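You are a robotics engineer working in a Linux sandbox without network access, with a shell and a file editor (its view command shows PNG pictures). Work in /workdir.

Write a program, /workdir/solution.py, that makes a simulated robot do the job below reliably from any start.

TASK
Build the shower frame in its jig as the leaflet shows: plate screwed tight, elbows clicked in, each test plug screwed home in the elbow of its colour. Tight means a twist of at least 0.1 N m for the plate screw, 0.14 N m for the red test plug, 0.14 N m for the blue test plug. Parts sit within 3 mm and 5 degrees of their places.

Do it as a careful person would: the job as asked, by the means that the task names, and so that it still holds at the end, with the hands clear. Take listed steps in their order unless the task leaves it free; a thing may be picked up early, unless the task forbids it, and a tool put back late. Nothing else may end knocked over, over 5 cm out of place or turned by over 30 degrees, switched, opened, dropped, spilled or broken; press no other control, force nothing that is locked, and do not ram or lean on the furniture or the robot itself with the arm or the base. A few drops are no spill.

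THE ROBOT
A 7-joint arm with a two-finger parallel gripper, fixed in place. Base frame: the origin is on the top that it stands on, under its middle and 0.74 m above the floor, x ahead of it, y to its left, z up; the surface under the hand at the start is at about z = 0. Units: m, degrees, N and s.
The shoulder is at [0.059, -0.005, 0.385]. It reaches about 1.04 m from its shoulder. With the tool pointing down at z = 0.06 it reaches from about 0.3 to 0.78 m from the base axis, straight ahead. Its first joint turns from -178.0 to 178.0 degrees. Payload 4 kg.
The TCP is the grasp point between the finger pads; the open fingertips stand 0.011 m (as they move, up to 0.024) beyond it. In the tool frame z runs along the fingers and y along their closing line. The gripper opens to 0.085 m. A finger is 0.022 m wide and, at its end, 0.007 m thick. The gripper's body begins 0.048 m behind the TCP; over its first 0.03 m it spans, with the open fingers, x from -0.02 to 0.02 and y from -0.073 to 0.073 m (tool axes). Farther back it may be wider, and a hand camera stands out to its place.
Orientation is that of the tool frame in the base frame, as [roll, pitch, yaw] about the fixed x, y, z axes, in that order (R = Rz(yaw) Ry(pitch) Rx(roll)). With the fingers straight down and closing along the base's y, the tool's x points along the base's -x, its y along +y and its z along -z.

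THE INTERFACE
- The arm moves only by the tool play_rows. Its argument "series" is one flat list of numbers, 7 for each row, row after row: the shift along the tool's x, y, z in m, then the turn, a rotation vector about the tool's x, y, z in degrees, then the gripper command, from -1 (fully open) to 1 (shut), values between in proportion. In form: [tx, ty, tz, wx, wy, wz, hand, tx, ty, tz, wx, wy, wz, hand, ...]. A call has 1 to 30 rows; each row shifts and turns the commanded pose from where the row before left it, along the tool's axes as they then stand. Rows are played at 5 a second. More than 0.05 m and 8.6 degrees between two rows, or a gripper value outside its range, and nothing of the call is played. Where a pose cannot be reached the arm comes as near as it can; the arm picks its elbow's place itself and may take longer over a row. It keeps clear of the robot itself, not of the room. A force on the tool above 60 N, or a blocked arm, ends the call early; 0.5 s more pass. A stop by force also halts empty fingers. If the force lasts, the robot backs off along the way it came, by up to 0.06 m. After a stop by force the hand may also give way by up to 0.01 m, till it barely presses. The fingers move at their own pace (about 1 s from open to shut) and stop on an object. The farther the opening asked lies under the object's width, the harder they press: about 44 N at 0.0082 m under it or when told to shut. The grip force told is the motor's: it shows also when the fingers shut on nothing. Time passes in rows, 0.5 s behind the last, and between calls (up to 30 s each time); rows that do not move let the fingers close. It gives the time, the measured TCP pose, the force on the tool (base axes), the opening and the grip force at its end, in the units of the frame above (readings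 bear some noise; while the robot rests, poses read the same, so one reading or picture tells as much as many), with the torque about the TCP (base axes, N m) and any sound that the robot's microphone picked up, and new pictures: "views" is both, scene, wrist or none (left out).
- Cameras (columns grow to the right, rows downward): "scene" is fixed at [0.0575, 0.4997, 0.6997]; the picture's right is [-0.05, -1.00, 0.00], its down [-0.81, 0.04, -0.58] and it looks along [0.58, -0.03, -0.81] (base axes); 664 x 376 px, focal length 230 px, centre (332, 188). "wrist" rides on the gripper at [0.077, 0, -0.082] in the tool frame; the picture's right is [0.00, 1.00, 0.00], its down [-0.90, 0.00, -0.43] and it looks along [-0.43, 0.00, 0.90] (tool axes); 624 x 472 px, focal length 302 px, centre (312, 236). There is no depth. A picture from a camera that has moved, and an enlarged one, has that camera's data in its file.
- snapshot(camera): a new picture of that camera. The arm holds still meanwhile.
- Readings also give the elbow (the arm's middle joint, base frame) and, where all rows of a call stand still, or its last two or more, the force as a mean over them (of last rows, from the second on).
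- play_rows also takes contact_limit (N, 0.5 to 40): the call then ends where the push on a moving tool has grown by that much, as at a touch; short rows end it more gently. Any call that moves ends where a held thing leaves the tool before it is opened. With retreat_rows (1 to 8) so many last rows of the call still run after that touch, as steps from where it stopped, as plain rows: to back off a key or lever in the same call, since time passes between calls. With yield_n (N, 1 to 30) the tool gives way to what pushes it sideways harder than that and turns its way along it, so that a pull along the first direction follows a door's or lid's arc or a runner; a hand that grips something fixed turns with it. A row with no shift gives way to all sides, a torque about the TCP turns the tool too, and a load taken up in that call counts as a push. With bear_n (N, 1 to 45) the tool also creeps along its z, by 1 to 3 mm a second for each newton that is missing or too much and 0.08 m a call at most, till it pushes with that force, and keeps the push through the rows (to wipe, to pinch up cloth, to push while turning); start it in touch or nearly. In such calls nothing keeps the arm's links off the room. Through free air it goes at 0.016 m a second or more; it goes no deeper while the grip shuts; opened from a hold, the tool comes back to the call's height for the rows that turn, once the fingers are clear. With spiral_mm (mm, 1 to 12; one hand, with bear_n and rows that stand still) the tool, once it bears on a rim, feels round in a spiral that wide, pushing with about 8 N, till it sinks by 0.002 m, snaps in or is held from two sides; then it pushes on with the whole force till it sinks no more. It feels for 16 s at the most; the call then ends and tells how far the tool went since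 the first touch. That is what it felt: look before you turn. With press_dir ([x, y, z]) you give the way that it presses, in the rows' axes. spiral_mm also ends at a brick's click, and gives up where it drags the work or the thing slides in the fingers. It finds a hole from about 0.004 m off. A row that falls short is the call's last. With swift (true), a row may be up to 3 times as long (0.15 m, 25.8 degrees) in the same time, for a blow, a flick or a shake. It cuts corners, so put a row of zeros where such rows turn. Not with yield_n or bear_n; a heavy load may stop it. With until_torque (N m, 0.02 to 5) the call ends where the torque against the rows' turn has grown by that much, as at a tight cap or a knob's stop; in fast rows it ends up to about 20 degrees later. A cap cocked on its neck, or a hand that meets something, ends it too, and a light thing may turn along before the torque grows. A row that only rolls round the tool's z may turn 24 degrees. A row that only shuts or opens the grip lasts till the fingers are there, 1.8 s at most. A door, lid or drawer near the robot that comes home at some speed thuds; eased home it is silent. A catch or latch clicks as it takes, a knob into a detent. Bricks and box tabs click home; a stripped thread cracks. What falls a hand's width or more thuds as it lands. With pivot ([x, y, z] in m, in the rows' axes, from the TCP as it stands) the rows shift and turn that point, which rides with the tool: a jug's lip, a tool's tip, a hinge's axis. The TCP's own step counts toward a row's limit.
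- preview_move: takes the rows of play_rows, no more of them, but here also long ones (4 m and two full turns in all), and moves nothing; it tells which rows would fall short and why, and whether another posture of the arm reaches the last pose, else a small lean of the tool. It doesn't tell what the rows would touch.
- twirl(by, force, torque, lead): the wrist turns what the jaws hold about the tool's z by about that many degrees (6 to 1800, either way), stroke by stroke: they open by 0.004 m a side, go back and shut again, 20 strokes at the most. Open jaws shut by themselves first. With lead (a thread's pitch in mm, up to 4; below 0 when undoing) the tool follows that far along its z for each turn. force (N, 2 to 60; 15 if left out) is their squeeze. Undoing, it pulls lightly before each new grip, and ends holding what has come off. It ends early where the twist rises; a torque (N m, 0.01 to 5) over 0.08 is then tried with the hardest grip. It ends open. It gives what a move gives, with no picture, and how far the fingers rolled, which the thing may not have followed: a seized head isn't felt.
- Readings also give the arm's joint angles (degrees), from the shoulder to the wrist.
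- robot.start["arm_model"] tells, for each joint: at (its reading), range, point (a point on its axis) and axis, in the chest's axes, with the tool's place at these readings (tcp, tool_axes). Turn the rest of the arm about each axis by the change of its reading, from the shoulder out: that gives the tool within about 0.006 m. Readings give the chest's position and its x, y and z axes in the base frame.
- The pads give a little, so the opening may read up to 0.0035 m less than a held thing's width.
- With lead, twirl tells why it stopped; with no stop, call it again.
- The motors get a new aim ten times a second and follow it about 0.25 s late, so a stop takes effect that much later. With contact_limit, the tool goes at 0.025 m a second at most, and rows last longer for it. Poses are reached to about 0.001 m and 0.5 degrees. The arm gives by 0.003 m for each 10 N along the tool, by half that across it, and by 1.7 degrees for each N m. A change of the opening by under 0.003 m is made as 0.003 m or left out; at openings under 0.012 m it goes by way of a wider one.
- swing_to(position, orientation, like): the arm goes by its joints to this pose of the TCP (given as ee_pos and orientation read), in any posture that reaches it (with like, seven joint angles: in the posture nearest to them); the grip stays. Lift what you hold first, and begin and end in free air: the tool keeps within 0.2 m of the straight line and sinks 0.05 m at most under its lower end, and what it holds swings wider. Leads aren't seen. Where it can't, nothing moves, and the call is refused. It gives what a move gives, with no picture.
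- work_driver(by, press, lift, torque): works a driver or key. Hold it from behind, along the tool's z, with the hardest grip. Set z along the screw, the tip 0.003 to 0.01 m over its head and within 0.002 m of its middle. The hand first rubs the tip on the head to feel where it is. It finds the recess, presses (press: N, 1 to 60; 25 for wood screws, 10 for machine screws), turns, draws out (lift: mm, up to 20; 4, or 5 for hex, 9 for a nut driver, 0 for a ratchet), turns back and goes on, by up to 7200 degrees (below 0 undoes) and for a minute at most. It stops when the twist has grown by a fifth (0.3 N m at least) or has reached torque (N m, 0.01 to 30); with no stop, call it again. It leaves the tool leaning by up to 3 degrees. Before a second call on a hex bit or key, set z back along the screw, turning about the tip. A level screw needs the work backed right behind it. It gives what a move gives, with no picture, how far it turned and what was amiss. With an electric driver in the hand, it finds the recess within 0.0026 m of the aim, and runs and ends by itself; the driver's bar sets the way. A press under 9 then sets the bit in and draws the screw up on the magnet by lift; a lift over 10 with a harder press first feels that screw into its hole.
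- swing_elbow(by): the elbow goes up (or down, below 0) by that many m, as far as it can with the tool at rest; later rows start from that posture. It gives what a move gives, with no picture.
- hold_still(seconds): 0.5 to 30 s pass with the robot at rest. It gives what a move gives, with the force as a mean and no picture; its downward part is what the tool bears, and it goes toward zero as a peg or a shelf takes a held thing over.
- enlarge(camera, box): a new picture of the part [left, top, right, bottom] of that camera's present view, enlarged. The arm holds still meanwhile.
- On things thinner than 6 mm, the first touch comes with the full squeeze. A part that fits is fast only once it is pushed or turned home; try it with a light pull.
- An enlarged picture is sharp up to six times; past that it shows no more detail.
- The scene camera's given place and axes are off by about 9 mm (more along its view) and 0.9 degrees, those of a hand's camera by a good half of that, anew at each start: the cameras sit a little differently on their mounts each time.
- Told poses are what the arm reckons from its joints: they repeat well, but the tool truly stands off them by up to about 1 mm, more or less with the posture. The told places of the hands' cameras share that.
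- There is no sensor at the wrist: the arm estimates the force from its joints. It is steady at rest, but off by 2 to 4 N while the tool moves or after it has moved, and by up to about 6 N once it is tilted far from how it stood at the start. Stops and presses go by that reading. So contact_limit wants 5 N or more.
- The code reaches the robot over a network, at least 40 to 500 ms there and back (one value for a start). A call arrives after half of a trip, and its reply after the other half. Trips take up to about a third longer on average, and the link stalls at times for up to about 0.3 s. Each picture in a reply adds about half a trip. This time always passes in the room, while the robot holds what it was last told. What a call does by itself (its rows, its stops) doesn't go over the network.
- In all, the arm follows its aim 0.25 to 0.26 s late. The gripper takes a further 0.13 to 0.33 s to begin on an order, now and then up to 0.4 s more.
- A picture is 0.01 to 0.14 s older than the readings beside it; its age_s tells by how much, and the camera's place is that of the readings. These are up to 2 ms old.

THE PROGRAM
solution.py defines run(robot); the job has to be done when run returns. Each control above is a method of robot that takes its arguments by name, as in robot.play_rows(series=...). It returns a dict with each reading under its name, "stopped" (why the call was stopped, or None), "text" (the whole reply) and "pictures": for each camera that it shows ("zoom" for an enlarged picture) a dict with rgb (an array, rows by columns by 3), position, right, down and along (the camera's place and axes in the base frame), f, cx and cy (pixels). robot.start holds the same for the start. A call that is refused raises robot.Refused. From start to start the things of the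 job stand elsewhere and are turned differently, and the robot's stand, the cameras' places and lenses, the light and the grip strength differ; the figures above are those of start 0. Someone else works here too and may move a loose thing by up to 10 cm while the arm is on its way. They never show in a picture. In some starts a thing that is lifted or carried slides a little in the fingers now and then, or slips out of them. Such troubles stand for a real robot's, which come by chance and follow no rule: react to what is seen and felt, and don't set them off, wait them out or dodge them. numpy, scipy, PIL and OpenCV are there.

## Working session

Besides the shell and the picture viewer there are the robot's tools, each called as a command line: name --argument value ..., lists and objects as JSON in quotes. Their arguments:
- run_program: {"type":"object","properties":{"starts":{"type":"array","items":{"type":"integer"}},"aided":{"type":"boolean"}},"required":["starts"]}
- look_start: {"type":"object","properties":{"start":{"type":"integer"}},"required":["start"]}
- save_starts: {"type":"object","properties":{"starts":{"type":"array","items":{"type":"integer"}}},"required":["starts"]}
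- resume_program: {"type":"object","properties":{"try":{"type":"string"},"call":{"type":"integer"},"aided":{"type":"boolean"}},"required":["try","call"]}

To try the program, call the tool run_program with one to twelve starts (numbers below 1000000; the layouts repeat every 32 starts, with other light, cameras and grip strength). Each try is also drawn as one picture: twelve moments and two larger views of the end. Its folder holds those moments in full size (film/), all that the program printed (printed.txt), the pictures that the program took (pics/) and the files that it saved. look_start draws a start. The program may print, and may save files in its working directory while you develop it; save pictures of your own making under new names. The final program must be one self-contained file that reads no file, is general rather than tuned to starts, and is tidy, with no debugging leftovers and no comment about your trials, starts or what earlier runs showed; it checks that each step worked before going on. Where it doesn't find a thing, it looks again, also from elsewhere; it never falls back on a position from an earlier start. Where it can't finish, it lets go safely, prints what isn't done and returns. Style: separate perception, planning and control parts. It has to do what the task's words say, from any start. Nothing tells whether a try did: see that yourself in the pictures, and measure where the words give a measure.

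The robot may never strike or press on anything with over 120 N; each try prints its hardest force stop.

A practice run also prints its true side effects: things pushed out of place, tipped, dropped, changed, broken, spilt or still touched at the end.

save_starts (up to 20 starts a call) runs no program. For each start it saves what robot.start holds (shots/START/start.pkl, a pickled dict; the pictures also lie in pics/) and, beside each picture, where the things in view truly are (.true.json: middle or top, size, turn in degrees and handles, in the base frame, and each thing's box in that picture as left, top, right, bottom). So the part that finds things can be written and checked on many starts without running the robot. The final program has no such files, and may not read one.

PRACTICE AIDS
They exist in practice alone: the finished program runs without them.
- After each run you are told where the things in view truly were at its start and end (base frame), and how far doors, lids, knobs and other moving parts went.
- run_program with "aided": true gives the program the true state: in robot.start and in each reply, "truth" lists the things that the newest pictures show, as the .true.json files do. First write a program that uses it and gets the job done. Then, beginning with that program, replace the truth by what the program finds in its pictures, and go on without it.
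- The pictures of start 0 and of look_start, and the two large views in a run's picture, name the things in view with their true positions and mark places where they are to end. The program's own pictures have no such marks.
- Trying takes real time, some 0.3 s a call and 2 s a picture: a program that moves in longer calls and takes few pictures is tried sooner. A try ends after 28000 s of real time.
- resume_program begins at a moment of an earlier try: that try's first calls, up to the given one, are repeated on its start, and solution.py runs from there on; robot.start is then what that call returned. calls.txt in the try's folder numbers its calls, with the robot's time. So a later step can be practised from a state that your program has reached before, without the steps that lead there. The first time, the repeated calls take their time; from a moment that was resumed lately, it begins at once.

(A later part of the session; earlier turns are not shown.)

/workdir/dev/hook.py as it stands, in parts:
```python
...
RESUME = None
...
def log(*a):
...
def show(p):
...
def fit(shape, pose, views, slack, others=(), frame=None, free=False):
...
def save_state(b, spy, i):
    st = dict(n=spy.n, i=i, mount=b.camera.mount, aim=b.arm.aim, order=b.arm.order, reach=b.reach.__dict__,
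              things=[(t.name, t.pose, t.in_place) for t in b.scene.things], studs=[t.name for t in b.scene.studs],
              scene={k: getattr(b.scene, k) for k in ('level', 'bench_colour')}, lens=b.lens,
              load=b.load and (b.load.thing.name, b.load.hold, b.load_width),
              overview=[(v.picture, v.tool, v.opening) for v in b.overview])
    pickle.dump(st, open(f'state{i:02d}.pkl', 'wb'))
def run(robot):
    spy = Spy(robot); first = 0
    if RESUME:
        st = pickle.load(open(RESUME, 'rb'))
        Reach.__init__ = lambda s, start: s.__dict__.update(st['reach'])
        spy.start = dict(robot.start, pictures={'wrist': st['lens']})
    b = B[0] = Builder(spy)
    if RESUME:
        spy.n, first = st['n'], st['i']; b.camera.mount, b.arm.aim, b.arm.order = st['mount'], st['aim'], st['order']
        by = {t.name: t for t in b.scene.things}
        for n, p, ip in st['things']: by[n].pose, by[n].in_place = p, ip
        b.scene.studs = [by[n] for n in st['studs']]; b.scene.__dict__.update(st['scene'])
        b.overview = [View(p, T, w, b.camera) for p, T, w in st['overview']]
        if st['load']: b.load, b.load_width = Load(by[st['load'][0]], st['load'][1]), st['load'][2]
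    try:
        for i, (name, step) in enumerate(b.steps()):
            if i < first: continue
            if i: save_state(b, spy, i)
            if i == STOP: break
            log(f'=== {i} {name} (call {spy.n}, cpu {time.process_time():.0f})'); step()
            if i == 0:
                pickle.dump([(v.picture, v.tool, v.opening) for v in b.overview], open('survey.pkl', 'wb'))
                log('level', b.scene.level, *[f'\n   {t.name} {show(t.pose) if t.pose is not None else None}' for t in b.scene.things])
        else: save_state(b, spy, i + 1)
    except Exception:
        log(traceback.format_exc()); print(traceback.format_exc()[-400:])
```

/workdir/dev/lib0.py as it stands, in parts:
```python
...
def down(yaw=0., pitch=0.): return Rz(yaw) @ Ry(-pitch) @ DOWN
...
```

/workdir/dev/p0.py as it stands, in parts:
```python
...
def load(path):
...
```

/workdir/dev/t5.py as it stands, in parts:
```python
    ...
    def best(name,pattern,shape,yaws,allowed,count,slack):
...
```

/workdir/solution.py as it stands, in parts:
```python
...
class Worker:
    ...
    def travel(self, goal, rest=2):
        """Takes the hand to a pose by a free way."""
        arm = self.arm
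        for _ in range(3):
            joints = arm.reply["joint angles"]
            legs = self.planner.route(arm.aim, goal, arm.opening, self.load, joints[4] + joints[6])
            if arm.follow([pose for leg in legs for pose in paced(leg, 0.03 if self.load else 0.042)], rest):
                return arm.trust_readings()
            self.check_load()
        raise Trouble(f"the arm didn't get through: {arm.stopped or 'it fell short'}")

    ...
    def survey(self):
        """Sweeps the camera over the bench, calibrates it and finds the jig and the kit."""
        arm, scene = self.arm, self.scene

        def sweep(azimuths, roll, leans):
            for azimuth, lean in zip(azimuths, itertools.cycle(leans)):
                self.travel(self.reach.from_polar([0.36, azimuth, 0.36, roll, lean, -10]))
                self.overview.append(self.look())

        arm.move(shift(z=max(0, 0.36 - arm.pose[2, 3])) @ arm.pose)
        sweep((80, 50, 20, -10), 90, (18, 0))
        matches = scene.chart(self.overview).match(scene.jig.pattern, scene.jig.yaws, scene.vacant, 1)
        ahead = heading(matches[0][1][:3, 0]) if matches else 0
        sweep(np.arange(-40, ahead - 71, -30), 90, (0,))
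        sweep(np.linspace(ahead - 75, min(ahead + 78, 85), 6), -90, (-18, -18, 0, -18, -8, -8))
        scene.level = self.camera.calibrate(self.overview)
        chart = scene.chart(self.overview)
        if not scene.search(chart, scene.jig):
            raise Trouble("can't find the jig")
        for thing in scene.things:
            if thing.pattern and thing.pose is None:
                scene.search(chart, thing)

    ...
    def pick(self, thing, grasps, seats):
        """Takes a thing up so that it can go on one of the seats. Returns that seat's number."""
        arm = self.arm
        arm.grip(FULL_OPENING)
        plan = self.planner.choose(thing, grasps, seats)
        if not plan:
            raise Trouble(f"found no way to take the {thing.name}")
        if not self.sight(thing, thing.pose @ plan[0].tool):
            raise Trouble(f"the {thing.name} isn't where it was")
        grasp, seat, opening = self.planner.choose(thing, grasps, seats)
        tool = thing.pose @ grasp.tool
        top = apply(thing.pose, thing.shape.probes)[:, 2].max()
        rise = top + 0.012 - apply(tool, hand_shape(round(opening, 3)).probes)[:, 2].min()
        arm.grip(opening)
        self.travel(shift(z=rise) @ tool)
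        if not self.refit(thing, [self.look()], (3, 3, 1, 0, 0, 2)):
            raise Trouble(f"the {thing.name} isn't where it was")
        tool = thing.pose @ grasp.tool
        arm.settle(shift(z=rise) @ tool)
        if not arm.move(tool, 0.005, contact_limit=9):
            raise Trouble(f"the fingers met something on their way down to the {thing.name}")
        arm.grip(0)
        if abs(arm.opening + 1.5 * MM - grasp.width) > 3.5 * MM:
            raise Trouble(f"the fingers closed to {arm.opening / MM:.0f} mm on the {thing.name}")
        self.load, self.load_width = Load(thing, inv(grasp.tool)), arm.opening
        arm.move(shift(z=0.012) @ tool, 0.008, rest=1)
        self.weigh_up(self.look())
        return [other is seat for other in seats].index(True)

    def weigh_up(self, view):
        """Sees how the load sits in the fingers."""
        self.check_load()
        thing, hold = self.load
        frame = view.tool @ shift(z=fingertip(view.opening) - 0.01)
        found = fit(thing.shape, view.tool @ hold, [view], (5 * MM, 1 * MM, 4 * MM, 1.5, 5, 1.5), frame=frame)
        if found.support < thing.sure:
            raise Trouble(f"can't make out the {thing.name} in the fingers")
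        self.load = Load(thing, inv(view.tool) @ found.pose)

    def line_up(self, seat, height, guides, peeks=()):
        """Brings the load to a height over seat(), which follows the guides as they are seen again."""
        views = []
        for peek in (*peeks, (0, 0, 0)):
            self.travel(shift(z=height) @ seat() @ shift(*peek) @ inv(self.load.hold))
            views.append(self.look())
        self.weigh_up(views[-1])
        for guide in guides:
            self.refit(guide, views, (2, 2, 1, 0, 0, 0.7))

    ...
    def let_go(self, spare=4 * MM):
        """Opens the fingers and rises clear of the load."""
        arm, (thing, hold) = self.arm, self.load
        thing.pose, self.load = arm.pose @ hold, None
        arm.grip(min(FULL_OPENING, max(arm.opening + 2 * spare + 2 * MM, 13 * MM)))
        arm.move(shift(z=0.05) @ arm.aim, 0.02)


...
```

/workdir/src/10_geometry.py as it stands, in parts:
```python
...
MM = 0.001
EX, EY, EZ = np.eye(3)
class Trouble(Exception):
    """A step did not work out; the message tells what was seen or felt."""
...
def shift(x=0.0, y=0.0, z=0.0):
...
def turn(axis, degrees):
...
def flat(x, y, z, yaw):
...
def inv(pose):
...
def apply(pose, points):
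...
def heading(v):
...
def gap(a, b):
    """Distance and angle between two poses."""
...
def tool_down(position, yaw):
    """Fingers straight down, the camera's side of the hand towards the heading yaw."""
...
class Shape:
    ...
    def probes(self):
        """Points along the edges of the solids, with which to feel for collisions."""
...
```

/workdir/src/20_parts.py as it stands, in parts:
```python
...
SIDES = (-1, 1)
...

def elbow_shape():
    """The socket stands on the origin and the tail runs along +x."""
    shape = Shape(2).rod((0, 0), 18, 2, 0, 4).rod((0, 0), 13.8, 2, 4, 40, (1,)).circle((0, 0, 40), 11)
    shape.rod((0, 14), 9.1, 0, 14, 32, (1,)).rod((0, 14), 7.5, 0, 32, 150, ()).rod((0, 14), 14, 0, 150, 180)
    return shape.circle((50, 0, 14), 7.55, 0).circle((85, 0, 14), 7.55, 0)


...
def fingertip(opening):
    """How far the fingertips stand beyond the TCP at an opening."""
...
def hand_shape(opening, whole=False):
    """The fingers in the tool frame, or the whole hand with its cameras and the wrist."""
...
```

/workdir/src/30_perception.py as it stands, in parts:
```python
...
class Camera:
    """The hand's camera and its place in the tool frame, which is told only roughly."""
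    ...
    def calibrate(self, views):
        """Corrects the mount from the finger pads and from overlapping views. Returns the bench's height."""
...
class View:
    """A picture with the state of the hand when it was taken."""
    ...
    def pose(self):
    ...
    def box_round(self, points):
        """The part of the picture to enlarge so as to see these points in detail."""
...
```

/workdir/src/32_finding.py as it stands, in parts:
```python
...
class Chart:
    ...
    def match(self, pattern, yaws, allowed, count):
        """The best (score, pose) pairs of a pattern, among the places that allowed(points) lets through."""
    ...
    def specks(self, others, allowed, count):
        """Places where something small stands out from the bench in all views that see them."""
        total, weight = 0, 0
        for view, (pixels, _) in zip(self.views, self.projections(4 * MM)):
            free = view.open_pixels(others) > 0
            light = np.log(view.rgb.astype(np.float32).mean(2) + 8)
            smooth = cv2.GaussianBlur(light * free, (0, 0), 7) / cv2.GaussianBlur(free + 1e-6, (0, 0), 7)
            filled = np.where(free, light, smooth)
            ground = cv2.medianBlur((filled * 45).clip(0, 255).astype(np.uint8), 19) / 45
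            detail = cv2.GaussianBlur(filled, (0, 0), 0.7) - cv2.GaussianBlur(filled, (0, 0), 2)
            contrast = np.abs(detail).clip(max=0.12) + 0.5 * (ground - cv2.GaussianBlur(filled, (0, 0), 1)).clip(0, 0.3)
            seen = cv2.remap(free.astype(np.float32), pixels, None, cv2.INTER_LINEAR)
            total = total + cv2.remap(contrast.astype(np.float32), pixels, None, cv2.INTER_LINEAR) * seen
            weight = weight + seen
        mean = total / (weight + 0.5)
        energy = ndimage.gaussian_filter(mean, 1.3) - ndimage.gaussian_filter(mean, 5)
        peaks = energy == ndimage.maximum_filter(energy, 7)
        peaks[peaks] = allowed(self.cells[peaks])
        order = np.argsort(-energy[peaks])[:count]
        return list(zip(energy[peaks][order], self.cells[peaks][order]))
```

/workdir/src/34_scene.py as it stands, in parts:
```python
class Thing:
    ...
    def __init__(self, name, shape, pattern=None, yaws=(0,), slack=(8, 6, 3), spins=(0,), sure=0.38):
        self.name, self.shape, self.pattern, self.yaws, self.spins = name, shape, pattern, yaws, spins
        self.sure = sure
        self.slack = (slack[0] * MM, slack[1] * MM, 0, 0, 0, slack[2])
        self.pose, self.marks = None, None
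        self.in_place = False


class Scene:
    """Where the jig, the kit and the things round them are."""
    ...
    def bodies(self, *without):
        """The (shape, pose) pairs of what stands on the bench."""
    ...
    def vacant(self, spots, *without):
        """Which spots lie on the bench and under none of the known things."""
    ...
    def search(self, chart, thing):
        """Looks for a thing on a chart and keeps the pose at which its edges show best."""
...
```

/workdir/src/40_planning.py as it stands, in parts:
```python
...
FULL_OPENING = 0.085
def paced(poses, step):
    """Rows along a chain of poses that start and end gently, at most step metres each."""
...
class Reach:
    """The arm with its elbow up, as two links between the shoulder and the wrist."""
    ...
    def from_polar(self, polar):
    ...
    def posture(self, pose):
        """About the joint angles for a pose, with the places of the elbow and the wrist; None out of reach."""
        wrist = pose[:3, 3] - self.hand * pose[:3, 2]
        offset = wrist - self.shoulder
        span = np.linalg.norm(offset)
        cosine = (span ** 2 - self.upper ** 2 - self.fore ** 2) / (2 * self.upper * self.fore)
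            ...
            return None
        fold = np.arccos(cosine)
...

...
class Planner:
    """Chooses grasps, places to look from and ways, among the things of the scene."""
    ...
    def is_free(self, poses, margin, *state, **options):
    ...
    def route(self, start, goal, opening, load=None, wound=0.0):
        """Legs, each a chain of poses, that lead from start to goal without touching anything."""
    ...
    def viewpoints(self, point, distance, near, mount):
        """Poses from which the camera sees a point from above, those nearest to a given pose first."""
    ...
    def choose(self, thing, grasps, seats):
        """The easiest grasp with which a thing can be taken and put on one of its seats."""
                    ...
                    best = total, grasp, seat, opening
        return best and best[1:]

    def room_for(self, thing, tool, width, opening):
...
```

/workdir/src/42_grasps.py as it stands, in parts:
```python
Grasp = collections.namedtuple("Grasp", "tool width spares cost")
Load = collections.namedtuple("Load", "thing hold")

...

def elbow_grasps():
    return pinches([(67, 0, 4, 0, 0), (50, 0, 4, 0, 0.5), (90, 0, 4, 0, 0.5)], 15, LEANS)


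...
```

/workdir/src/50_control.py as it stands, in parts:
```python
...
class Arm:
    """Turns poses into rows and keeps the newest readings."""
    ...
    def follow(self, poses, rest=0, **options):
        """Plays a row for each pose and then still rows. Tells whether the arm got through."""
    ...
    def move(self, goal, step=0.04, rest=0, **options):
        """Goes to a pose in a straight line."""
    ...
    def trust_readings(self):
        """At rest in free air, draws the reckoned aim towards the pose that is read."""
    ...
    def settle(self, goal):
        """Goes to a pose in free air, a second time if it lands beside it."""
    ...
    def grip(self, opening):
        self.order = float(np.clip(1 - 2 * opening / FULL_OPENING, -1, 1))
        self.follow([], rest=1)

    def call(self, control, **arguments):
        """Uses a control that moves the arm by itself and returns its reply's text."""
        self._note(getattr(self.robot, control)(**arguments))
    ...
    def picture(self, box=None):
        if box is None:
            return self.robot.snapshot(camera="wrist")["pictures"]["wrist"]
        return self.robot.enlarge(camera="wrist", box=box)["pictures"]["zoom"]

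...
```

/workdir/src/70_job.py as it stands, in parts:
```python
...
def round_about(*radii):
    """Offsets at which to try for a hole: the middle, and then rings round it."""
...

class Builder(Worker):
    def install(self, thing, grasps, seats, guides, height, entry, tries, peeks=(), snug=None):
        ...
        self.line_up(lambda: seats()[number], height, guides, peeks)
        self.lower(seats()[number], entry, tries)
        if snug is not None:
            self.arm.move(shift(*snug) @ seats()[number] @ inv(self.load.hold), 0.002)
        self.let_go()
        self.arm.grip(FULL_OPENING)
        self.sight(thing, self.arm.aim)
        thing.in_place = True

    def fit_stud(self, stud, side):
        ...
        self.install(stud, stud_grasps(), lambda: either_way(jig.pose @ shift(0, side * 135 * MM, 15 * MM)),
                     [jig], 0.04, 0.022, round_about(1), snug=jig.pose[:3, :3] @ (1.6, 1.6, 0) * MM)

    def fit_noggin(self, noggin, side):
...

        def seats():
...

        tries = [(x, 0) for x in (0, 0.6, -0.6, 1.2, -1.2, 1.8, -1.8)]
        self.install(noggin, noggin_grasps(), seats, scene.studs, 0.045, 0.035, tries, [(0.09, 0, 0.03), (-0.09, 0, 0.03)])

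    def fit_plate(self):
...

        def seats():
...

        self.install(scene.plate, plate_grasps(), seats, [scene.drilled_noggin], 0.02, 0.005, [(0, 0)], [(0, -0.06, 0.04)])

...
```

```bash
cd /workdir && cat > src/60_skills.py <<'E'


# =============================================================================
# Skills: looking, finding, picking up and putting down
# =============================================================================

class Looker:
    """Takes the hand about by free ways and keeps the scene up to date."""

    def __init__(self, robot):
        self.arm, self.camera, self.scene = Arm(robot), Camera(), Scene()
        self.reach = Reach(robot.start)
        self.planner = Planner(self.reach, self.scene)
        self.first_picture = robot.start["pictures"]["wrist"]
        self.load, self.overview = None, []

    def travel(self, goal):
        """Takes the hand to a pose by a free way."""
        arm = self.arm
        for _ in range(3):
            joints = arm.reply["joint angles"]
            legs = self.planner.route(arm.aim, goal, arm.opening, self.load, joints[4] + joints[6])
            if arm.follow([pose for leg in legs for pose in paced(leg, 0.03 if self.load else 0.042)], rest=2):
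                self.check_load()
                return arm.trust_readings()
            self.check_load()
        raise Trouble(f"the arm didn't get through: {arm.stopped or 'it fell short'}")

    def check_load(self):
        if self.load and self.arm.opening < self.load.width - min(4 * MM, self.load.width / 2):
            thing, hold, _ = self.load
            thing.pose, self.load = self.arm.pose @ hold, None
            thing.pose[2, 3], thing.lost = self.scene.level, True
            raise Trouble(f"the {thing.name} has left the fingers")

    def look(self, points=None):
        """A view from where the hand is, enlarged round the points, if any are given."""
        state = self.arm.pose, self.arm.opening, self.camera, self.load
        box = None if points is None else View(self.first_picture, *state).box_round(points)
        return View(self.arm.picture(box), *state)

    def look_at(self, thing):
        """A view that is enlarged if the thing is small."""
        if thing.size > 0.06:
            return self.look()
        return self.look(thing.middle + np.vstack([np.eye(3), -np.eye(3)]) * (thing.size / 2 + 8 * MM))

    def sweep(self, azimuths, roll, leans):
        for azimuth, lean in zip(azimuths, itertools.cycle(leans)):
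            self.travel(self.reach.from_polar([0.36, azimuth, 0.36, roll, lean, -10]))
            self.overview.append(self.look())

    def overlook(self):
        """Sweeps the camera over the whole bench, there and back."""
        scene, self.overview = self.scene, []
        self.arm.grip(FULL_OPENING)
        self.sweep((80, 50, 20, -10), 90, (18, 0))
        jig = scene.jig.pose
        if jig is None:
            matches = scene.chart(self.overview).match(scene.jig.pattern, scene.jig.yaws, scene.vacant, 1)
            jig = matches[0][1] if matches else np.eye(4)
        ahead = heading(jig[:3, 0])
        self.sweep(np.arange(-40, ahead - 71, -30), 90, (0,))
        self.sweep(np.linspace(ahead - 75, min(ahead + 78, 85), 6), -90, (-18, -18, 0, -18, -8, -8))

    def survey(self):
        """Calibrates the camera and finds the jig and the kit."""
        arm, scene = self.arm, self.scene
        arm.move(shift(z=max(0, 0.36 - arm.pose[2, 3])) @ arm.pose)
        self.overlook()
        scene.level = self.camera.calibrate(self.overview)
        chart = scene.chart(self.overview)
        if not scene.search(chart, scene.jig):
            raise Trouble("can't find the jig")
        for thing in scene.things:
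            if thing.pattern and thing.pose is None:
                scene.search(chart, thing)

    def views_round(self, point, distance, count=3):
        """Views of a spot from a few sides."""
        views = []
        for spot in self.planner.viewpoints(point, distance, self.arm.aim, self.camera.mount):
            if len(views) < count and all(gap(spot, view.tool)[1] > 55 for view in views):
                self.travel(spot)
                views.append(self.look())
        return views

    def hunt(self, thing):
        """Looks for a thing round where it was last, and then all over the bench."""
        scene, last = self.scene, thing.pose
        thing.pose, thing.lost = None, False
        self.arm.grip(FULL_OPENING)
        if last is not None:
            views = self.views_round(last[:3, 3], 0.36)
            if views and scene.search(scene.chart(views, last[:2, 3], (0.33, 0.33)), thing):
                return
        self.overlook()
        if not scene.search(scene.chart(self.overview), thing):
            raise Trouble(f"can't find the {thing.name}")

    def refit(self, thing, views, reach, height=1.0, frame=None):
        """Corrects a thing's pose, which may be off by reach and height millimetres. Tells whether it showed."""
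        others = self.scene.bodies(thing, self.load and self.load.thing)
        slack = (reach * MM, reach * MM, height * MM, 0, 0, min(15, np.degrees(2 * reach * MM / thing.size)))
        found = fit(thing.shape, thing.pose, views, slack, others, shift(*thing.middle) if frame is None else frame)
        if found.support > thing.sure and found.count > 30:
            thing.pose = found.pose
            return True
        return False

    def sight(self, thing, tool):
        """Views a thing from near, if it can be done with the hand turned like the given tool pose."""
        distance, mount = 0.15 + 0.5 * thing.size, self.camera.mount
        spots = [shift(*(thing.middle - apply(tool, mount[:3, 3] + scale * distance * turn(EY, -22)[:3, 2]))) @ tool
                 for scale in (1, 1.15, 0.9, 1.4)]
        for spot in itertools.chain(spots, self.planner.viewpoints(thing.middle, distance, tool, mount)):
            if self.planner.is_free([spot, spot], 0.015, FULL_OPENING):
                self.arm.grip(FULL_OPENING)
                self.travel(spot)
                return self.look_at(thing)
        raise Trouble(f"found no place from which to look at the {thing.name}")


class Handler(Looker):
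    """Picks things up and sets them down."""

    def approach(self, thing, grasps, seats):
        """Finds a thing and brings the open fingers over it. Returns the grasp, the seat and the height."""
        for _ in range(3):
            if thing.pose is None or thing.lost:
                self.hunt(thing)
            thing.lost = True
            views = [self.sight(thing, thing.pose @ self.planner.choose(thing, grasps, seats)[0].tool)]
            if not self.refit(thing, views, 8, 1.5):
                continue
            grasp, seat, opening = self.planner.choose(thing, grasps, seats)
            tool = thing.pose @ grasp.tool
            rise = (apply(thing.pose, thing.shape.probes)[:, 2].max() + 0.012
                    - apply(tool, hand_shape(round(opening, 3)).probes)[:, 2].min())
            self.arm.grip(opening)
            self.travel(shift(z=rise) @ tool)
            if self.refit(thing, [self.look_at(thing)], 3):
                thing.lost = False
                return grasp, seat, rise
        raise Trouble(f"the {thing.name} isn't where it was seen")

    def pick(self, thing, grasps, seats):
        """Takes a thing up so that it can go on one of the seats. Returns that seat's number."""
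        arm = self.arm
        grasp, seat, rise = self.approach(thing, grasps, seats)
        tool = thing.pose @ grasp.tool
        arm.settle(shift(z=rise) @ tool)
        if not arm.move(tool, 0.005, contact_limit=9):
            raise Trouble(f"the fingers met something on their way down to the {thing.name}")
        self.lift(thing, grasp.width)
        return [other is seat for other in seats].index(True)

    def lift(self, thing, width, height=0.012):
        """Shuts the fingers on a thing, raises it a little and sees how it sits."""
        arm = self.arm
        arm.grip(0)
        if abs(arm.opening + 1.2 * MM - width) > 3 * MM:
            raise Trouble(f"the fingers closed to {arm.opening / MM:.0f} mm on the {thing.name}")
        hold = inv(arm.pose) @ thing.pose
        hold[1, 3] -= apply(hold, thing.shape.probes[nearest_to_pads(thing.shape, hold, arm.opening)])[:, 1].mean() * 0
        self.load = Load(thing, hold, arm.opening)
        arm.move(shift(z=height) @ arm.aim, 0.008, rest=1)
        self.weigh_up(self.look_at_load())

    def look_at_load(self):
        self.check_load()
        self.load.thing.pose = self.arm.pose @ self.load.hold
        return self.look_at(self.load.thing)

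    def weigh_up(self, view):
        """Sees how the load sits in the fingers, where it may have slid."""
        thing, hold, width = self.load
        pads = view.tool @ shift(z=fingertip(view.opening) - min(0.01, width / 3))
        for slack in ((2 * MM, 1.5 * MM, 2 * MM, 1.5, 2, 1.5), (10 * MM, 1.5 * MM, 12 * MM, 1.5, 8, 1.5)):
            found = fit(thing.shape, view.tool @ hold, [view], slack, frame=pads)
            if found.support > thing.sure + 0.2:
                break
        if found.support < thing.sure:
            raise Trouble(f"can't make out the {thing.name} in the fingers")
        self.load = Load(thing, inv(view.tool) @ found.pose, width)

    def line_up(self, seat, height, guides, peeks=()):
        """Brings the load to a height over seat(), which follows the guides as they are seen again."""
        views = []
        for peek in peeks:
            spots = [shift(*np.multiply(peek, scale)) @ shift(z=height) @ seat() @ inv(self.load.hold)
                     for scale in (1, 0.7, 0.4)]
            for spot in [spot for spot in spots if self.planner.is_free([spot, spot], 0.015, self.arm.opening, self.load)][:1]:
                self.travel(spot)
                views.append(self.look())
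        self.travel(shift(z=height) @ seat() @ inv(self.load.hold))
        views.append(self.look_at_load())
        self.weigh_up(views[-1])
        for guide in guides:
            self.refit(guide, views, 2, frame=seat() if len(guides) == 1 else None)

    def lower(self, seat, entry, offsets, force=10, above=1.5 * MM):
        """Sets the load on its seat, slowly from the entry height on. Returns the seat as it was felt.

        Where the load is pushed aside on its way it follows that push; where it meets a rim it tries beside it.
        """
        arm, offsets, followed = self.arm, list(offsets), 0
        place = seat @ shift(*(np.array(offsets.pop(0)) * MM))
        while True:
            tool = place @ inv(self.load.hold)
            arm.settle(shift(z=entry) @ tool)
            arm.move(shift(z=-2.5 * MM) @ tool, 0.002, contact_limit=force)
            self.check_load()
            left = arm.pose @ self.load.hold - place
            if left[2, 3] < above:
                return place
            if np.hypot(*left[:2, 3]) > 0.9 * MM and followed < 3:
                place, followed = shift(*(1.3 * left[:2, 3])) @ place, followed + 1
            elif offsets:
                place = seat @ shift(*(np.array(offsets.pop(0)) * MM))
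            else:
                raise Trouble(f"the {self.load.thing.name} stays {left[2, 3] / MM:.0f} mm over its seat")

    def let_go(self, spare=4 * MM):
        """Opens the fingers and rises clear of the load."""
        arm, (thing, hold, _) = self.arm, self.load
        thing.pose, self.load = arm.pose @ hold, None
        arm.grip(min(FULL_OPENING, max(arm.opening + 2 * spare + 2 * MM, 13 * MM)))
        arm.move(shift(z=0.05) @ arm.aim, 0.02)
E
python - <<'E'
p='/workdir/src/60_skills.py'; s=open(p).read()
s=s.replace('''        hold = inv(arm.pose) @ thing.pose
        hold[1, 3] -= apply(hold, thing.shape.probes[nearest_to_pads(thing.shape, hold, arm.opening)])[:, 1].mean() * 0
        self.load = Load(thing, hold, arm.opening)
''','''        self.load = Load(thing, inv(arm.pose) @ thing.pose, arm.opening)
''')
open(p,'w').write(s)
p='/workdir/src/42_grasps.py'; s=open(p).read()
s=s.replace('"Load", "thing hold"','"Load", "thing hold width"')
open(p,'w').write(s)
p='/workdir/src/40_planning.py'; s=open(p).read()
s=s.replace('''        return best and best[1:]
''','''        if not best:
            raise Trouble(f"found no way to take the {thing.name}")
        return best[1:]
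''')
open(p,'w').write(s)
p='/workdir/src/50_control.py'; s=open(p).read()
s=s.replace('''        self.order = float(np.clip(1 - 2 * opening / FULL_OPENING, -1, 1))
        self.follow([], rest=1)
''','''        order = float(np.clip(1 - 2 * opening / FULL_OPENING, -1, 1))
        if order != self.order or abs(opening - self.opening) > 2 * MM:
            self.order = order
            self.follow([], rest=1)
''')
open(p,'w').write(s)
p='/workdir/src/34_scene.py'; s=open(p).read()
s=s.replace('''        self.in_place = False
''','''        self.size = float(np.ptp(shape.bounds, axis=0).max())
        self.lost = self.in_place = False

    @property
    def middle(self):
        return apply(self.pose, np.mean(self.shape.bounds, axis=0))
''')
open(p,'w').write(s)
p='/workdir/src/70_job.py'; s=open(p).read()
s=s.replace('class Builder(Worker)','class Builder(Handler)')
s=s.replace('''        self.lower(seats()[number], entry, tries)
        if snug is not None:
            self.arm.move(shift(*snug) @ seats()[number] @ inv(self.load.hold), 0.002)
        self.let_go()
        self.arm.grip(FULL_OPENING)
        self.sight(thing, self.arm.aim)
''','''        place = self.lower(seats()[number], entry, tries)
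        if snug is not None:
            self.arm.move(shift(*snug) @ place @ inv(self.load.hold), 0.002)
        self.let_go()
        self.refit(thing, [self.sight(thing, self.arm.aim)], 4, 3)
''')
s=s.replace("round_about(1), snug=","round_about(1.5), [jig.pose[:3, 1] * -side * 0.065 + (0, 0, 0.015)], snug=")
s=s.replace("tries, [(0.09, 0, 0.03), (-0.09, 0, 0.03)])","tries, [scene.jig.pose[:3, 1] * s * 0.09 + (0, 0, 0.03) for s in SIDES])")
s=s.replace("[(0, 0)], [(0, -0.06, 0.04)])","[(0, 0)], [scene.jig.pose[:3, 0] * -0.06 + (0, 0, 0.03)])")
open(p,'w').write(s)
p='/workdir/dev/hook.py'; s=open(p).read()
s=s.replace("lens=b.lens","lens=b.first_picture").replace("b.load.hold, b.load_width)","b.load.hold, b.load.width)")
s=s.replace("b.load, b.load_width = Load(by[st['load'][0]], st['load'][1]), st['load'][2]","b.load = Load(by[st['load'][0]], *st['load'][1:])")
s=s.replace("print(traceback.format_exc()[-400:])","print(traceback.format_exc().splitlines()[-1])")
open(p,'w').write(s)
E
python dev/build.py dev/hook.py
```

```text
(no output)
```

run_program --starts '[0,2]'

```text
start 0: the program ran to its end; ended at 242 s after 142 calls; force stops 0; side effects: none; picture: runs/016_start0/film.png
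truly, at the start (base frame, m): housed stud middle [0.274, 0.603, 0.032], turned -19.0 degrees; housed stud middle [0.362, -0.053, 0.032], turned -180.0 degrees; drilled noggin middle [0.423, 0.498, 0.016], turned 1.0 degrees; clip noggin middle [0.234, 0.396, 0.029], turned 174.0 degrees; mixer plate middle [0.467, 0.235, 0.01], turned -97.0 degrees; plate screw middle [0.569, -0.085, 0.004], turned -20.0 degrees; red elbow tail middle [0.206, -0.218, 0.02], turned -88.0 degrees; red test plug middle [0.39, -0.211, 0.019], turned -92.0 degrees; plate screw middle [0.429, -0.133, 0.004], turned -22.0 degrees; blue elbow tail middle [0.214, -0.143, 0.02], turned -99.0 degrees; blue test plug middle [0.475, -0.167, 0.019], turned -16.0 degrees; leaflet middle [0.623, 0.16, 0.133], turned -90.0 degrees
truly, at the end (base frame, m): housed stud middle [0.296, 0.301, 0.047], turned 0.0 degrees; housed stud middle [0.296, 0.031, 0.047], turned 180.0 degrees; drilled noggin middle [0.357, 0.166, 0.062], turned 90.0 degrees; clip noggin middle [0.236, 0.166, 0.075], turned -90.0 degrees; mixer plate middle [0.357, 0.166, 0.088], turned -90.0 degrees; red elbow tail middle [0.206, -0.218, 0.02], turned -88.0 degrees; red test plug middle [0.39, -0.211, 0.019], turned -92.0 degrees; plate screw middle [0.429, -0.133, 0.004], turned -22.0 degrees; blue elbow tail middle [0.214, -0.143, 0.02], turned -99.0 degrees; blue test plug middle [0.475, -0.167, 0.019], turned -16.0 degrees; leaflet middle [0.623, 0.16, 0.133], turned -90.0 degrees

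start 2: the program ran to its end; ended at 124 s after 68 calls; force stops 0; side effects: none; picture: runs/016_start2/film.png
truly, at the start (base frame, m): housed stud middle [0.078, 0.391, 0.032], turned -147.0 degrees; housed stud middle [0.47, -0.155, 0.032], turned 39.0 degrees; drilled noggin middle [0.224, 0.38, 0.016], turned 40.0 degrees; clip noggin middle [0.239, 0.267, 0.029], turned -133.0 degrees; mixer plate middle [0.454, 0.213, 0.01], turned -52.0 degrees; plate screw middle [0.748, 0.039, 0.004], turned -133.0 degrees; red elbow tail middle [0.582, -0.28, 0.02], turned -48.0 degrees; red test plug middle [0.732, -0.085, 0.019], turned -139.0 degrees; plate screw middle [0.654, -0.07, 0.004], turned 126.0 degrees; blue elbow tail middle [0.555, -0.196, 0.02], turned -57.0 degrees; blue test plug middle [0.816, -0.068, 0.019], turned 157.0 degrees; leaflet middle [0.615, 0.283, 0.133], turned -45.0 degrees; orange screwdriver middle [0.779, -0.25, 0.015], turned 39.0 degrees
truly, at the end (base frame, m): housed stud middle [0.332, 0.083, 0.037], turned -137.0 degrees; housed stud middle [0.471, -0.051, 0.047], turned 45.0 degrees; drilled noggin middle [0.224, 0.38, 0.016], turned 40.0 degrees; clip noggin middle [0.239, 0.267, 0.029], turned -133.0 degrees; mixer plate middle [0.454, 0.213, 0.01], turned -52.0 degrees; red elbow tail middle [0.582, -0.28, 0.02], turned -48.0 degrees; red test plug middle [0.732, -0.085, 0.019], turned -139.0 degrees; blue elbow tail middle [0.555, -0.196, 0.02], turned -57.0 degrees; blue test plug middle [0.816, -0.068, 0.019], turned 157.0 degrees; leaflet middle [0.615, 0.283, 0.133], turned -45.0 degrees
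<run_path>.Trouble: the first stud has left the fingers
```

```bash
cd /workdir && dev/L 016_start2 3 4 | cut -c1-330 | grep -v '^  File\|^    ' | tail -14; dev/L 016_start0 6 7 | cut -c1-130; grep -h weigh_up runs/016*/log.txt | cut -c1-30,75-140
```

```text
  #58 p 1  t105.5 [188.8,487.3,195.7] [179.9,11.9,33.7] F[-1.2,-0.2,-1.2] w58.5
  #59 p 10  t108.2 [141.0,458.4,96.1] [179.8,12.0,33.2] F[-0.4,0.2,-0.9] w58.5
 fit35 refit first stud s0.85 n283 (136.5 455.6 -0.1 y33.50 t0.0) d[ 0.15  0.04 -0.55][0.   0.   0.04]
  #61 p 4  t109.7 [139.7,458.2,95.4] [179.8,12.0,33.2] F[0.9,0.8,-1.1] w58.5
  #62 p 9 {cl9} t112.1 [140.5,458.8,61.7] [180.0,11.9,33.6] F[-0.5,0.4,-1.1] w58.5
  #63 p 1  t114.2 [140.3,458.8,61.6] [180.0,11.9,33.7] F[1.1,0.3,0.2] w38.0
  #64 p 5  t115.8 [140.2,458.3,73.5] [180.0,11.9,33.6] F[-0.8,0.1,-5.1] w38.0
 fit36 weigh_up first stud s0.86 n218 (136.0 455.4 11.9 y33.52 t0.1) d[-0.22  0.4   0.09][-0.11 -0.01  0.12]
  #66 p 27  t122.0 [328.8,96.5,130.9] [179.9,12.0,45.0] F[0.0,0.8,-1.8] w38.0
  #68 p 14  t124.1 [283.4,141.6,147.0] [179.9,11.7,45.0] F[0.9,-0.2,-1.6] w27.7 stopped in row 8: the held thing left the tool; the commanded pose is now the measured one
Traceback (most recent call last):
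<run_path>.Trouble: the first stud has left the fingers


=== 6 plate (call 121,cpu 16)
  #122 p 11  t214.9 [472.4,253.4,159.7] [179.7,0.0,82.8] F[0.2,-0.1,-0.6] w85.1
 fit61 refit mixer plate s0.80 n797 (467.5 235.5 -2.6 y-96.86 t0.0) d[ 0.02 -0.02 -1.6 ][0.   0.   0.05]
  #124 p 1  t216.5 [472.3,253.5,159.7] [179.7,0.0,82.9] F[0.2,-0.1,-0.6] w60.4
  #125 p 10  t219.1 [467.0,235.7,46.6] [179.8,0.1,83.4] F[1.2,-0.3,0.3] w60.4
 fit62 refit mixer plate s0.73 n779 (467.3 235.2 -0.9 y-96.85 t0.0) d[ 0.31 -0.12  1.68][0.   0.   0.02]
  #127 p 4  t220.7 [467.1,235.8,48.9] [179.8,0.1,83.4] F[0.8,-0.3,-0.7] w60.4
  #128 p 8 {cl9} t222.8 [467.5,235.4,23.8] [-179.7,0.1,82.9] F[1.3,-1.7,0.0] w60.4
  #129 p 1  t224.7 [467.3,235.1,23.7] [-179.7,0.1,82.9] F[1.1,-1.2,0.3] w52.1
  #130 p 5  t226.3 [467.6,235.4,35.6] [-179.6,0.1,82.9] F[1.0,-0.6,-4.0] w52.1
 fit63 weigh_up mixer plate s0.79 n731 (467.4 235.6 11.3 y-96.88 t0.3) d[-0.07 -0.16  0.27][-0.15 -0.16 -0.04]
  #132 p 16  t230.2 [298.1,166.0,153.0] [-179.6,-0.3,89.6] F[1.5,-1.1,-3.8] w52.1
  #134 p 7  t232.3 [356.6,166.2,123.1] [-179.8,-0.2,89.7] F[0.4,-0.7,-3.6] w52.1
 fit64 weigh_up mixer plate s0.81 n731 (356.5 166.4 98.7 y-90.06 t0.1) d[ 0.05  0.04 -0.08][ 0.01 -0.02  0.02]
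 fit65 refit drilled noggin s0.82 n204 (356.3 166.3 46.2 y90.04 t0.2) d[-0.29  0.64 -0.27][-0.   -0.    0.06]
  #136 p 5  t234.1 [356.2,166.1,107.6] [-179.8,-0.3,89.7] F[0.5,-1.7,-3.3] w52.1
  #137 p 6 {cl10} t235.9 [356.7,166.3,101.5] [-179.7,0.0,89.7] F[0.2,-1.1,-0.3] w52.1
  #138 p 1  t237.1 [356.5,166.0,100.6] [-179.7,-0.5,89.6] F[0.3,-1.1,0.3] w62.3
  #139 p 5  t238.6 [356.6,165.5,150.3] [-179.8,-0.5,89.6] F[1.0,-1.7,0.5] w62.3
  #140 p 1  t239.8 [356.6,165.5,150.2] [-179.8,-0.5,89.6] F[1.0,-1.7,0.6] w85.1
  #141 p 7  t241.8 [359.6,184.1,237.4] [-179.8,-0.5,89.6] F[1.2,-1.5,-1.1] w85.1
 fit66 refit mixer plate s0.85 n761 (356.5 166.4 75.2 y-90.14 t0.2) d[ 0.06 -0.07 -1.86][-0.    0.   -0.08]

 fit37 weigh_up second stud s016 -0.04  0.09][ 0.   -0.11  0.01]
 fit38 weigh_up second stud s002 -0.07  0.09][-0.08  0.02 -0.01]
 fit43 weigh_up first stud s0..17  0.04 -0.2 ][ 0.1  -0.15  0.02]
 fit44 weigh_up first stud s0.69 -0.03 -0.28][-0.   -0.7   0.01]
 fit49 weigh_up drilled noggin 0.07 -0.25  0.13][ 0.12 -0.02  0.05]
 fit50 weigh_up drilled noggin[ 0.01  0.04 -0.02][ 0.05 -0.02 -0.01]
 fit56 weigh_up clip noggin s0.04 -0.06  0.15][-0.02  0.   -0.05]
 fit57 weigh_up clip noggin s0.04  0.03  0.03][0.08 0.04 0.02]
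 fit63 weigh_up mixer plate s00.07 -0.16  0.27][-0.15 -0.16 -0.04]
 fit64 weigh_up mixer plate s00.05  0.04 -0.08][ 0.01 -0.02  0.02]
 fit25 weigh_up second stud s00.04 -0.23  0.17][0.08 0.   0.01]
 fit26 weigh_up second stud s0.05 -0.01 -0.03][ 0.01  0.03 -0.04]
 fit36 weigh_up first stud s0.22  0.4   0.09][-0.11 -0.01  0.12]
```

View /workdir/runs/016_start2/film.png

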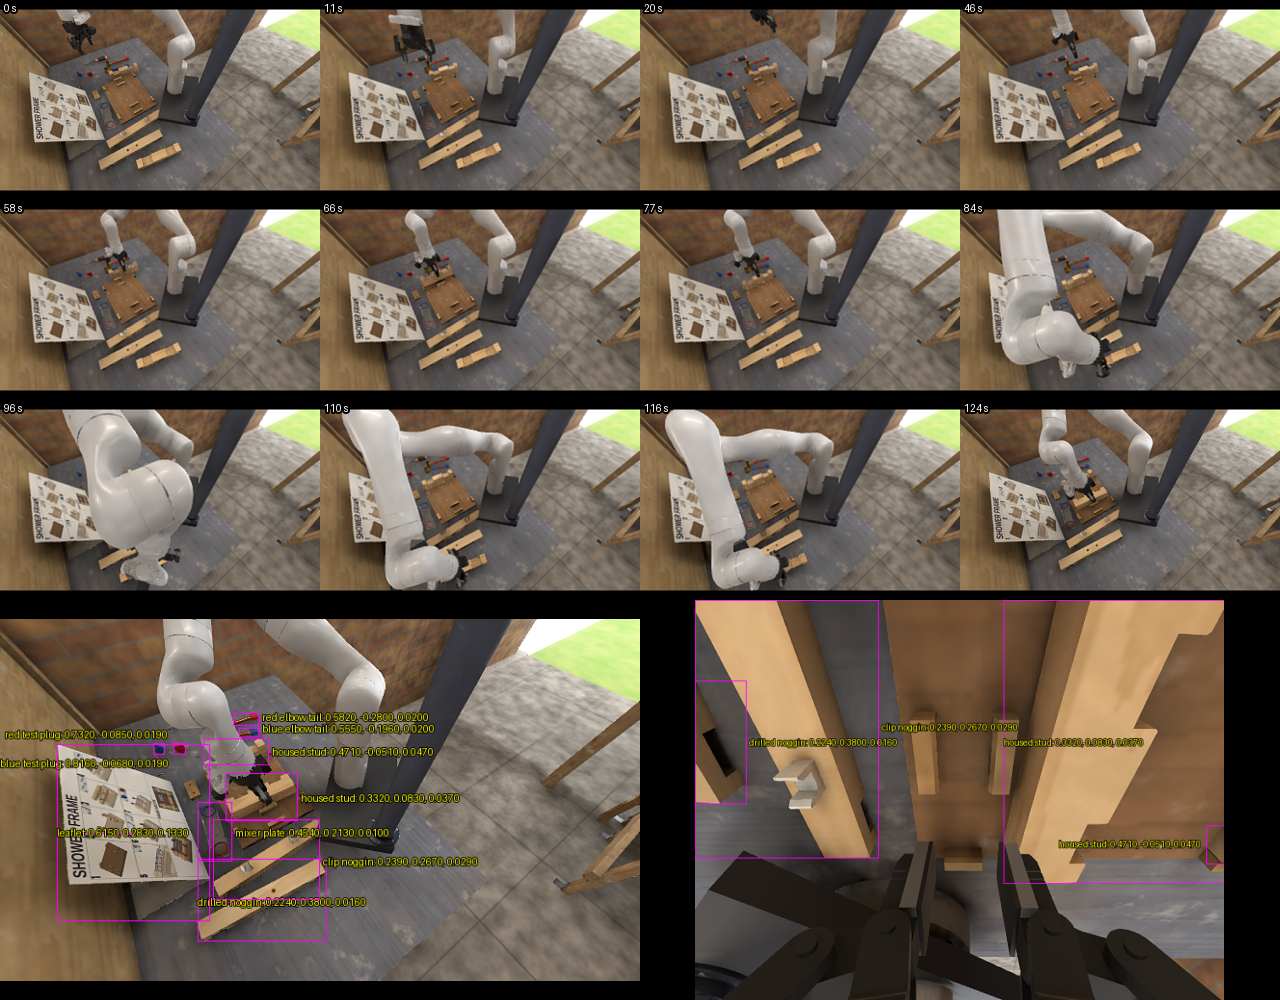

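```bash
cd /workdir
python - <<'E'
p='/workdir/src/20_parts.py'; s=open(p).read()
s=s.replace('''def elbow_shape():''','''def lying_screw(x, y, z, yaw):
    """The pose of a screw that rests on its head's rim and its tip, the head towards yaw."""
    return flat(x, y, z + 5.4 * MM, yaw) @ turn(EY, 79)


def elbow_shape():''')
open(p,'w').write(s)
p='/workdir/src/34_scene.py'; s=open(p).read()
s+='''
    def specks(self, chart):
        """Spots on a chart at which a screw may lie, the likeliest first."""
        def allowed(spots):
            return self.vacant(spots, *self.screws) & (self.pedestal.distance(np.insert(spots, 2, 0.07, axis=1)) > 0.02)

        return chart.specks(self.bodies(*self.screws), allowed, 8)

    def search_screw(self, screw, point, views):
        """Looks for a screw that lies near a point."""
        others, slack = self.bodies(screw), (9 * MM, 9 * MM, 0, 0, 0, 11)
        starts = [lying_screw(*point, yaw) @ shift(z=5 * MM) for yaw in range(0, 360, 20)]
        found = max((fit(screw.shape, pose, views, slack, others, shift(*point)) for pose in starts),
                    key=lambda found: found.support * min(1, found.count / 150))
        screw.pose = found.pose if found.support * min(1, found.count / 150) > screw.sure else None
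        return screw.pose is not None
'''
open(p,'w').write(s)
p='/workdir/src/32_finding.py'; s=open(p).read()
s=s.replace('''        order = np.argsort(-energy[peaks])[:count]
        return list(zip(energy[peaks][order], self.cells[peaks][order]))''','''        return [np.r_[spot, self.level] for spot in self.cells[peaks][np.argsort(-energy[peaks])[:count]]]''')
open(p,'w').write(s)
p='/workdir/src/42_grasps.py'; s=open(p).read()
s=s.replace('''def elbow_grasps():''','''def slanted_screw_grasps():
    """The pads' lower corners take a lying screw's head, so that the shank stands out well before the tips."""
    grasps, depth = [], 3.5 * MM
    for slant, cost in ((50, 0), (46, 0.4), (42, 1)):
        sine, cosine = np.sin(np.radians(slant)), np.cos(np.radians(slant))
        aside = 11 * MM + (depth * cosine - 6.5 * MM) / sine
        tool = (shift(z=1.7 * MM) @ turn(EY, slant - 79) @ tool_down((0, 0, 0), 180)
                @ shift(aside, 0, depth - fingertip(11 * MM)))
        grasps.append(Grasp(tool, 11 * MM, (5 * MM, 3 * MM), cost))
    return grasps


def elbow_grasps():''')
open(p,'w').write(s)
E
cat > dev/e9.py <<'E'
def steps(self):
    scene, arm = self.scene, self.arm
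    def find():
        # survey-time poses for masking
        import copy
        now = [t.pose for t in scene.things]
        st = pickle.load(open(RESUME[:-6] + '01.pkl', 'rb')); by = {t.name: t for t in scene.things}
        for n, p, _ in st['things']: by[n].pose = p
        spots = scene.specks(scene.chart(self.overview))
        for t, p in zip(scene.things, now): t.pose = p
        log(np.array(spots) * 1e3)
        todo = list(scene.screws)
        for point in spots[:5]:
            self.travel(next(self.planner.viewpoints(point, 0.17, arm.aim, self.camera.mount)))
            view = self.look(point + np.vstack([np.eye(3), -np.eye(3)]) * 0.025)
            if scene.search_screw(todo[0], point, [view]): todo.pop(0)
            if not todo: break
    def take():
        screw, stand = scene.screws[0], scene.stand
        self.refit(stand, [self.sight(stand, arm.aim)], 4)
        seats = [stand.pose @ flat(x * MM, 0, 27 * MM, yaw) for x in (-22, 22) for yaw in range(0, 360, 15)]
        grasp, seat, rise = self.approach(screw, slanted_screw_grasps(), seats)
        tool = screw.pose @ grasp.tool; log('tool', show(tool), 'seat', show(inv(stand.pose) @ seat))
        arm.settle(shift(z=6 * MM) @ tool)
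        arm.move(shift(z=-3.5 * MM) @ tool, 0.002, rest=2, contact_limit=8)
        log('touch', (arm.pose - tool)[:3, 3] * 1e3)
        self.refit(screw, [self.look_at(screw)], 2)
        self.lift(screw, 11 * MM)
        self.seat = seat
    return [('x', None)] * 7 + [('find', find), ('take', take)]
Builder.steps = steps
E
python dev/build.py dev/hook.py dev/e9.py @016_start0:7
```

```text
try 016_start0 call 142
```

resume_program --try "016_start0" --call 142

```text
start 0: the program ran to its end; ended at 291 s after 23 calls; force stops 0; side effects: sf screw1 is still touched; picture: runs/017_start0/film.png
truly, at the start (base frame, m): housed stud middle [0.274, 0.603, 0.032], turned -19.0 degrees; housed stud middle [0.362, -0.053, 0.032], turned -180.0 degrees; drilled noggin middle [0.423, 0.498, 0.016], turned 1.0 degrees; clip noggin middle [0.234, 0.396, 0.029], turned 174.0 degrees; mixer plate middle [0.467, 0.235, 0.01], turned -97.0 degrees; plate screw middle [0.569, -0.085, 0.004], turned -20.0 degrees; red elbow tail middle [0.206, -0.218, 0.02], turned -88.0 degrees; red test plug middle [0.39, -0.211, 0.019], turned -92.0 degrees; plate screw middle [0.429, -0.133, 0.004], turned -22.0 degrees; blue elbow tail middle [0.214, -0.143, 0.02], turned -99.0 degrees; blue test plug middle [0.475, -0.167, 0.019], turned -16.0 degrees; leaflet middle [0.623, 0.16, 0.133], turned -90.0 degrees
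truly, at the end (base frame, m): housed stud middle [0.296, 0.301, 0.047], turned 0.0 degrees; housed stud middle [0.296, 0.031, 0.047], turned 180.0 degrees; drilled noggin middle [0.357, 0.166, 0.062], turned 90.0 degrees; clip noggin middle [0.236, 0.166, 0.075], turned -90.0 degrees; mixer plate middle [0.357, 0.166, 0.088], turned -90.0 degrees; plate screw middle [0.569, -0.085, 0.004], turned -20.0 degrees; red elbow tail middle [0.206, -0.218, 0.02], turned -88.0 degrees; red test plug middle [0.39, -0.211, 0.019], turned -92.0 degrees; plate screw middle [0.429, -0.133, 0.016], turned -23.0 degrees; blue elbow tail middle [0.214, -0.143, 0.02], turned -99.0 degrees; blue test plug middle [0.475, -0.167, 0.019], turned -16.0 degrees; orange screwdriver middle [0.403, -0.315, 0.015], turned 5.0 degrees; leaflet middle [0.623, 0.16, 0.133], turned -90.0 degrees
```

```bash
cd /workdir && dev/L 017 7 9 x | cut -c1-190 | awk '!/search_screw|genexpr/ || /s0\.[4-9]/' | head -70; ls runs/017*/pics | grep png | tail
```

```text
=== 7 find (call 142,cpu 0)
[[ 427. -136.   -1.]
 [ 265.  -79.   -1.]
 [ 409.  -79.   -1.]
 [ 313.  -79.   -1.]
 [ 352.  -79.   -1.]
 [ 475.  -76.   -1.]
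 [ 565.  -82.   -1.]
 [ 610.  491.   -1.]]
  #143 p 17  t246.5 [419.6,-161.7,76.3] [-179.8,0.3,69.7] F[1.1,-0.8,-1.0] T[0.04,0.01,0.28] w85.1 q[-53,55,-44,116,66,39,34] ez0.63
 fit11 <genexpr> first plate screw s0.55 n269 (423.9 -136.2 5.4 y-147.53 t79.0) d[-0.37 -0.88 -1.91][-12.25   0.     2.38]
 fit12 <genexpr> first plate screw s0.56 n270 (423.9 -136.2 5.4 y-147.43 t79.0) d[-0.46 -1.82 -2.39][ 7.29  0.   -1.42]
 fit13 <genexpr> first plate screw s0.49 n269 (424.2 -136.6 5.4 y-147.33 t79.0) d[-0.57 -2.07 -2.92][26.83  0.   -5.21]
  #145 p 18  t251.9 [264.5,-94.6,80.1] [-169.9,17.1,10.3] F[1.2,0.5,-0.3] T[-0.02,0.15,0.29] w85.1 q[-46,50,-31,128,43,35,-12] ez0.66
  #147 p 13  t256.2 [384.0,-88.4,76.6] [-179.8,0.2,17.5] F[1.2,-1.7,0.3] T[0.29,0.17,0.19] w85.1 q[-32,45,-22,127,58,18,-23] ez0.68
  #149 p 13  t260.4 [314.2,-94.7,80.0] [-169.8,17.2,14.2] F[0.9,-1.3,-0.3] T[0.18,0.02,0.05] w85.1 q[-43,53,-34,120,40,43,-8] ez0.64
  #151 p 15  t265.2 [335.0,-99.1,76.5] [-179.9,0.1,44.9] F[1.6,-2.2,-0.1] T[0.34,0.23,0.1] w85.1 q[-38,45,-24,135,81,17,-16] ez0.68
=== 8 take (call 152,cpu 6)
  #153 p 15  t269.9 [478.0,35.0,98.3] [-179.9,0.0,44.9] F[2.5,-1.5,-1.3] T[0.31,0.32,0.06] w85.1 q[-21,51,-39,111,53,38,-7] ez0.65
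 fit91 refit screw stand s0.83 n252 (480.4 39.9 -1.0 y89.98 t0.0) d[-0.28  0.34  0.04][ 0.    0.   -0.03]
  #155 p 10  t275.7 [365.8,-176.2,99.8] [-180.0,-42.1,32.7] F[0.3,0.2,-0.9] T[-0.02,0.31,-0.14] w85.1 q[-103,72,-55,129,66,12,38] ez0.52
 fit92 refit first plate screw s0.63 n306 (425.0 -138.0 4.8 y-143.84 t79.0) d[ 0.52  2.09 -0.01][-3.53 -0.    0.69]
  #157 p 1  t280.6 [365.8,-176.2,99.8] [-180.0,-42.0,32.7] F[0.4,0.3,-0.9] T[-0.01,0.31,-0.14] w21.3 q[-103,72,-55,129,66,12,38] ez0.52
  #158 p 13  t283.8 [415.4,-144.5,45.5] [-179.8,-42.0,35.9] F[-0.3,-0.8,-0.3] T[-0.04,0.07,0.02] w21.3 q[-83,71,-37,126,70,-7,32] ez0.53
 fit93 refit first plate screw s0.66 n292 (423.8 -136.2 4.6 y-147.90 t79.0) d[ 0.22 -2.15 -0.2 ][ 3.98  0.   -0.77]
tool (413.9 -142.4 23.8 y32.10 t138.0) seat (-22.0 -0.0 27.0 y30.00 t0.0)
  #160 p 6  t285.7 [414.1,-142.2,29.6] [-179.9,-42.1,32.1] F[0.1,-0.2,-0.3] T[0.01,0.06,-0.05] w21.3 q[-76,70,-26,128,61,-20,38] ez0.53
  #161 p 9 {cl8} t287.6 [414.0,-142.4,25.3] [-179.9,-42.1,32.1] F[1.1,-0.7,0.1] T[-0.07,0.2,0.02] w21.3 q[-75,70,-26,127,61,-20,38] ez0.53 stopped in row 6: the force on the tool changed by 
touch [ 0.05 -0.02  1.54]
 fit94 refit first plate screw s0.66 n292 (424.2 -136.5 4.4 y-147.61 t79.0) d[ 0.2   0.49 -0.13][-0.28 -0.    0.05]
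  #163 p 1  t289.3 [414.0,-142.5,25.4] [-179.9,-42.1,32.1] F[1.7,-0.5,0.0] T[-0.08,0.19,-0.01] w10.4 q[-75,70,-26,127,61,-20,38] ez0.53
  #164 p 5  t290.9 [414.4,-142.7,37.0] [-179.9,-42.1,32.1] F[0.9,-0.7,0.2] T[0.0,0.27,-0.11] w10.4 q[-76,69,-27,128,62,-19,37] ez0.54
 fit95 weigh_up first plate screw s0.51 n218 (424.2 -136.5 16.2 y-147.82 t78.8) d[-0.17 -0.41  0.16][ 0.21 -0.25 -0.04]
 fit96 weigh_up first plate screw s0.64 n224 (425.1 -136.1 10.6 y-147.73 t84.2) d[ 5.1  -0.29 -1.79][-0.01  5.21 -0.01]

175_zoom.png
177_zoom.png
179_zoom.png
182_zoom.png
184_zoom.png
186_wrist.png
189_zoom.png
192_zoom.png
195_zoom.png
199_zoom.png
```

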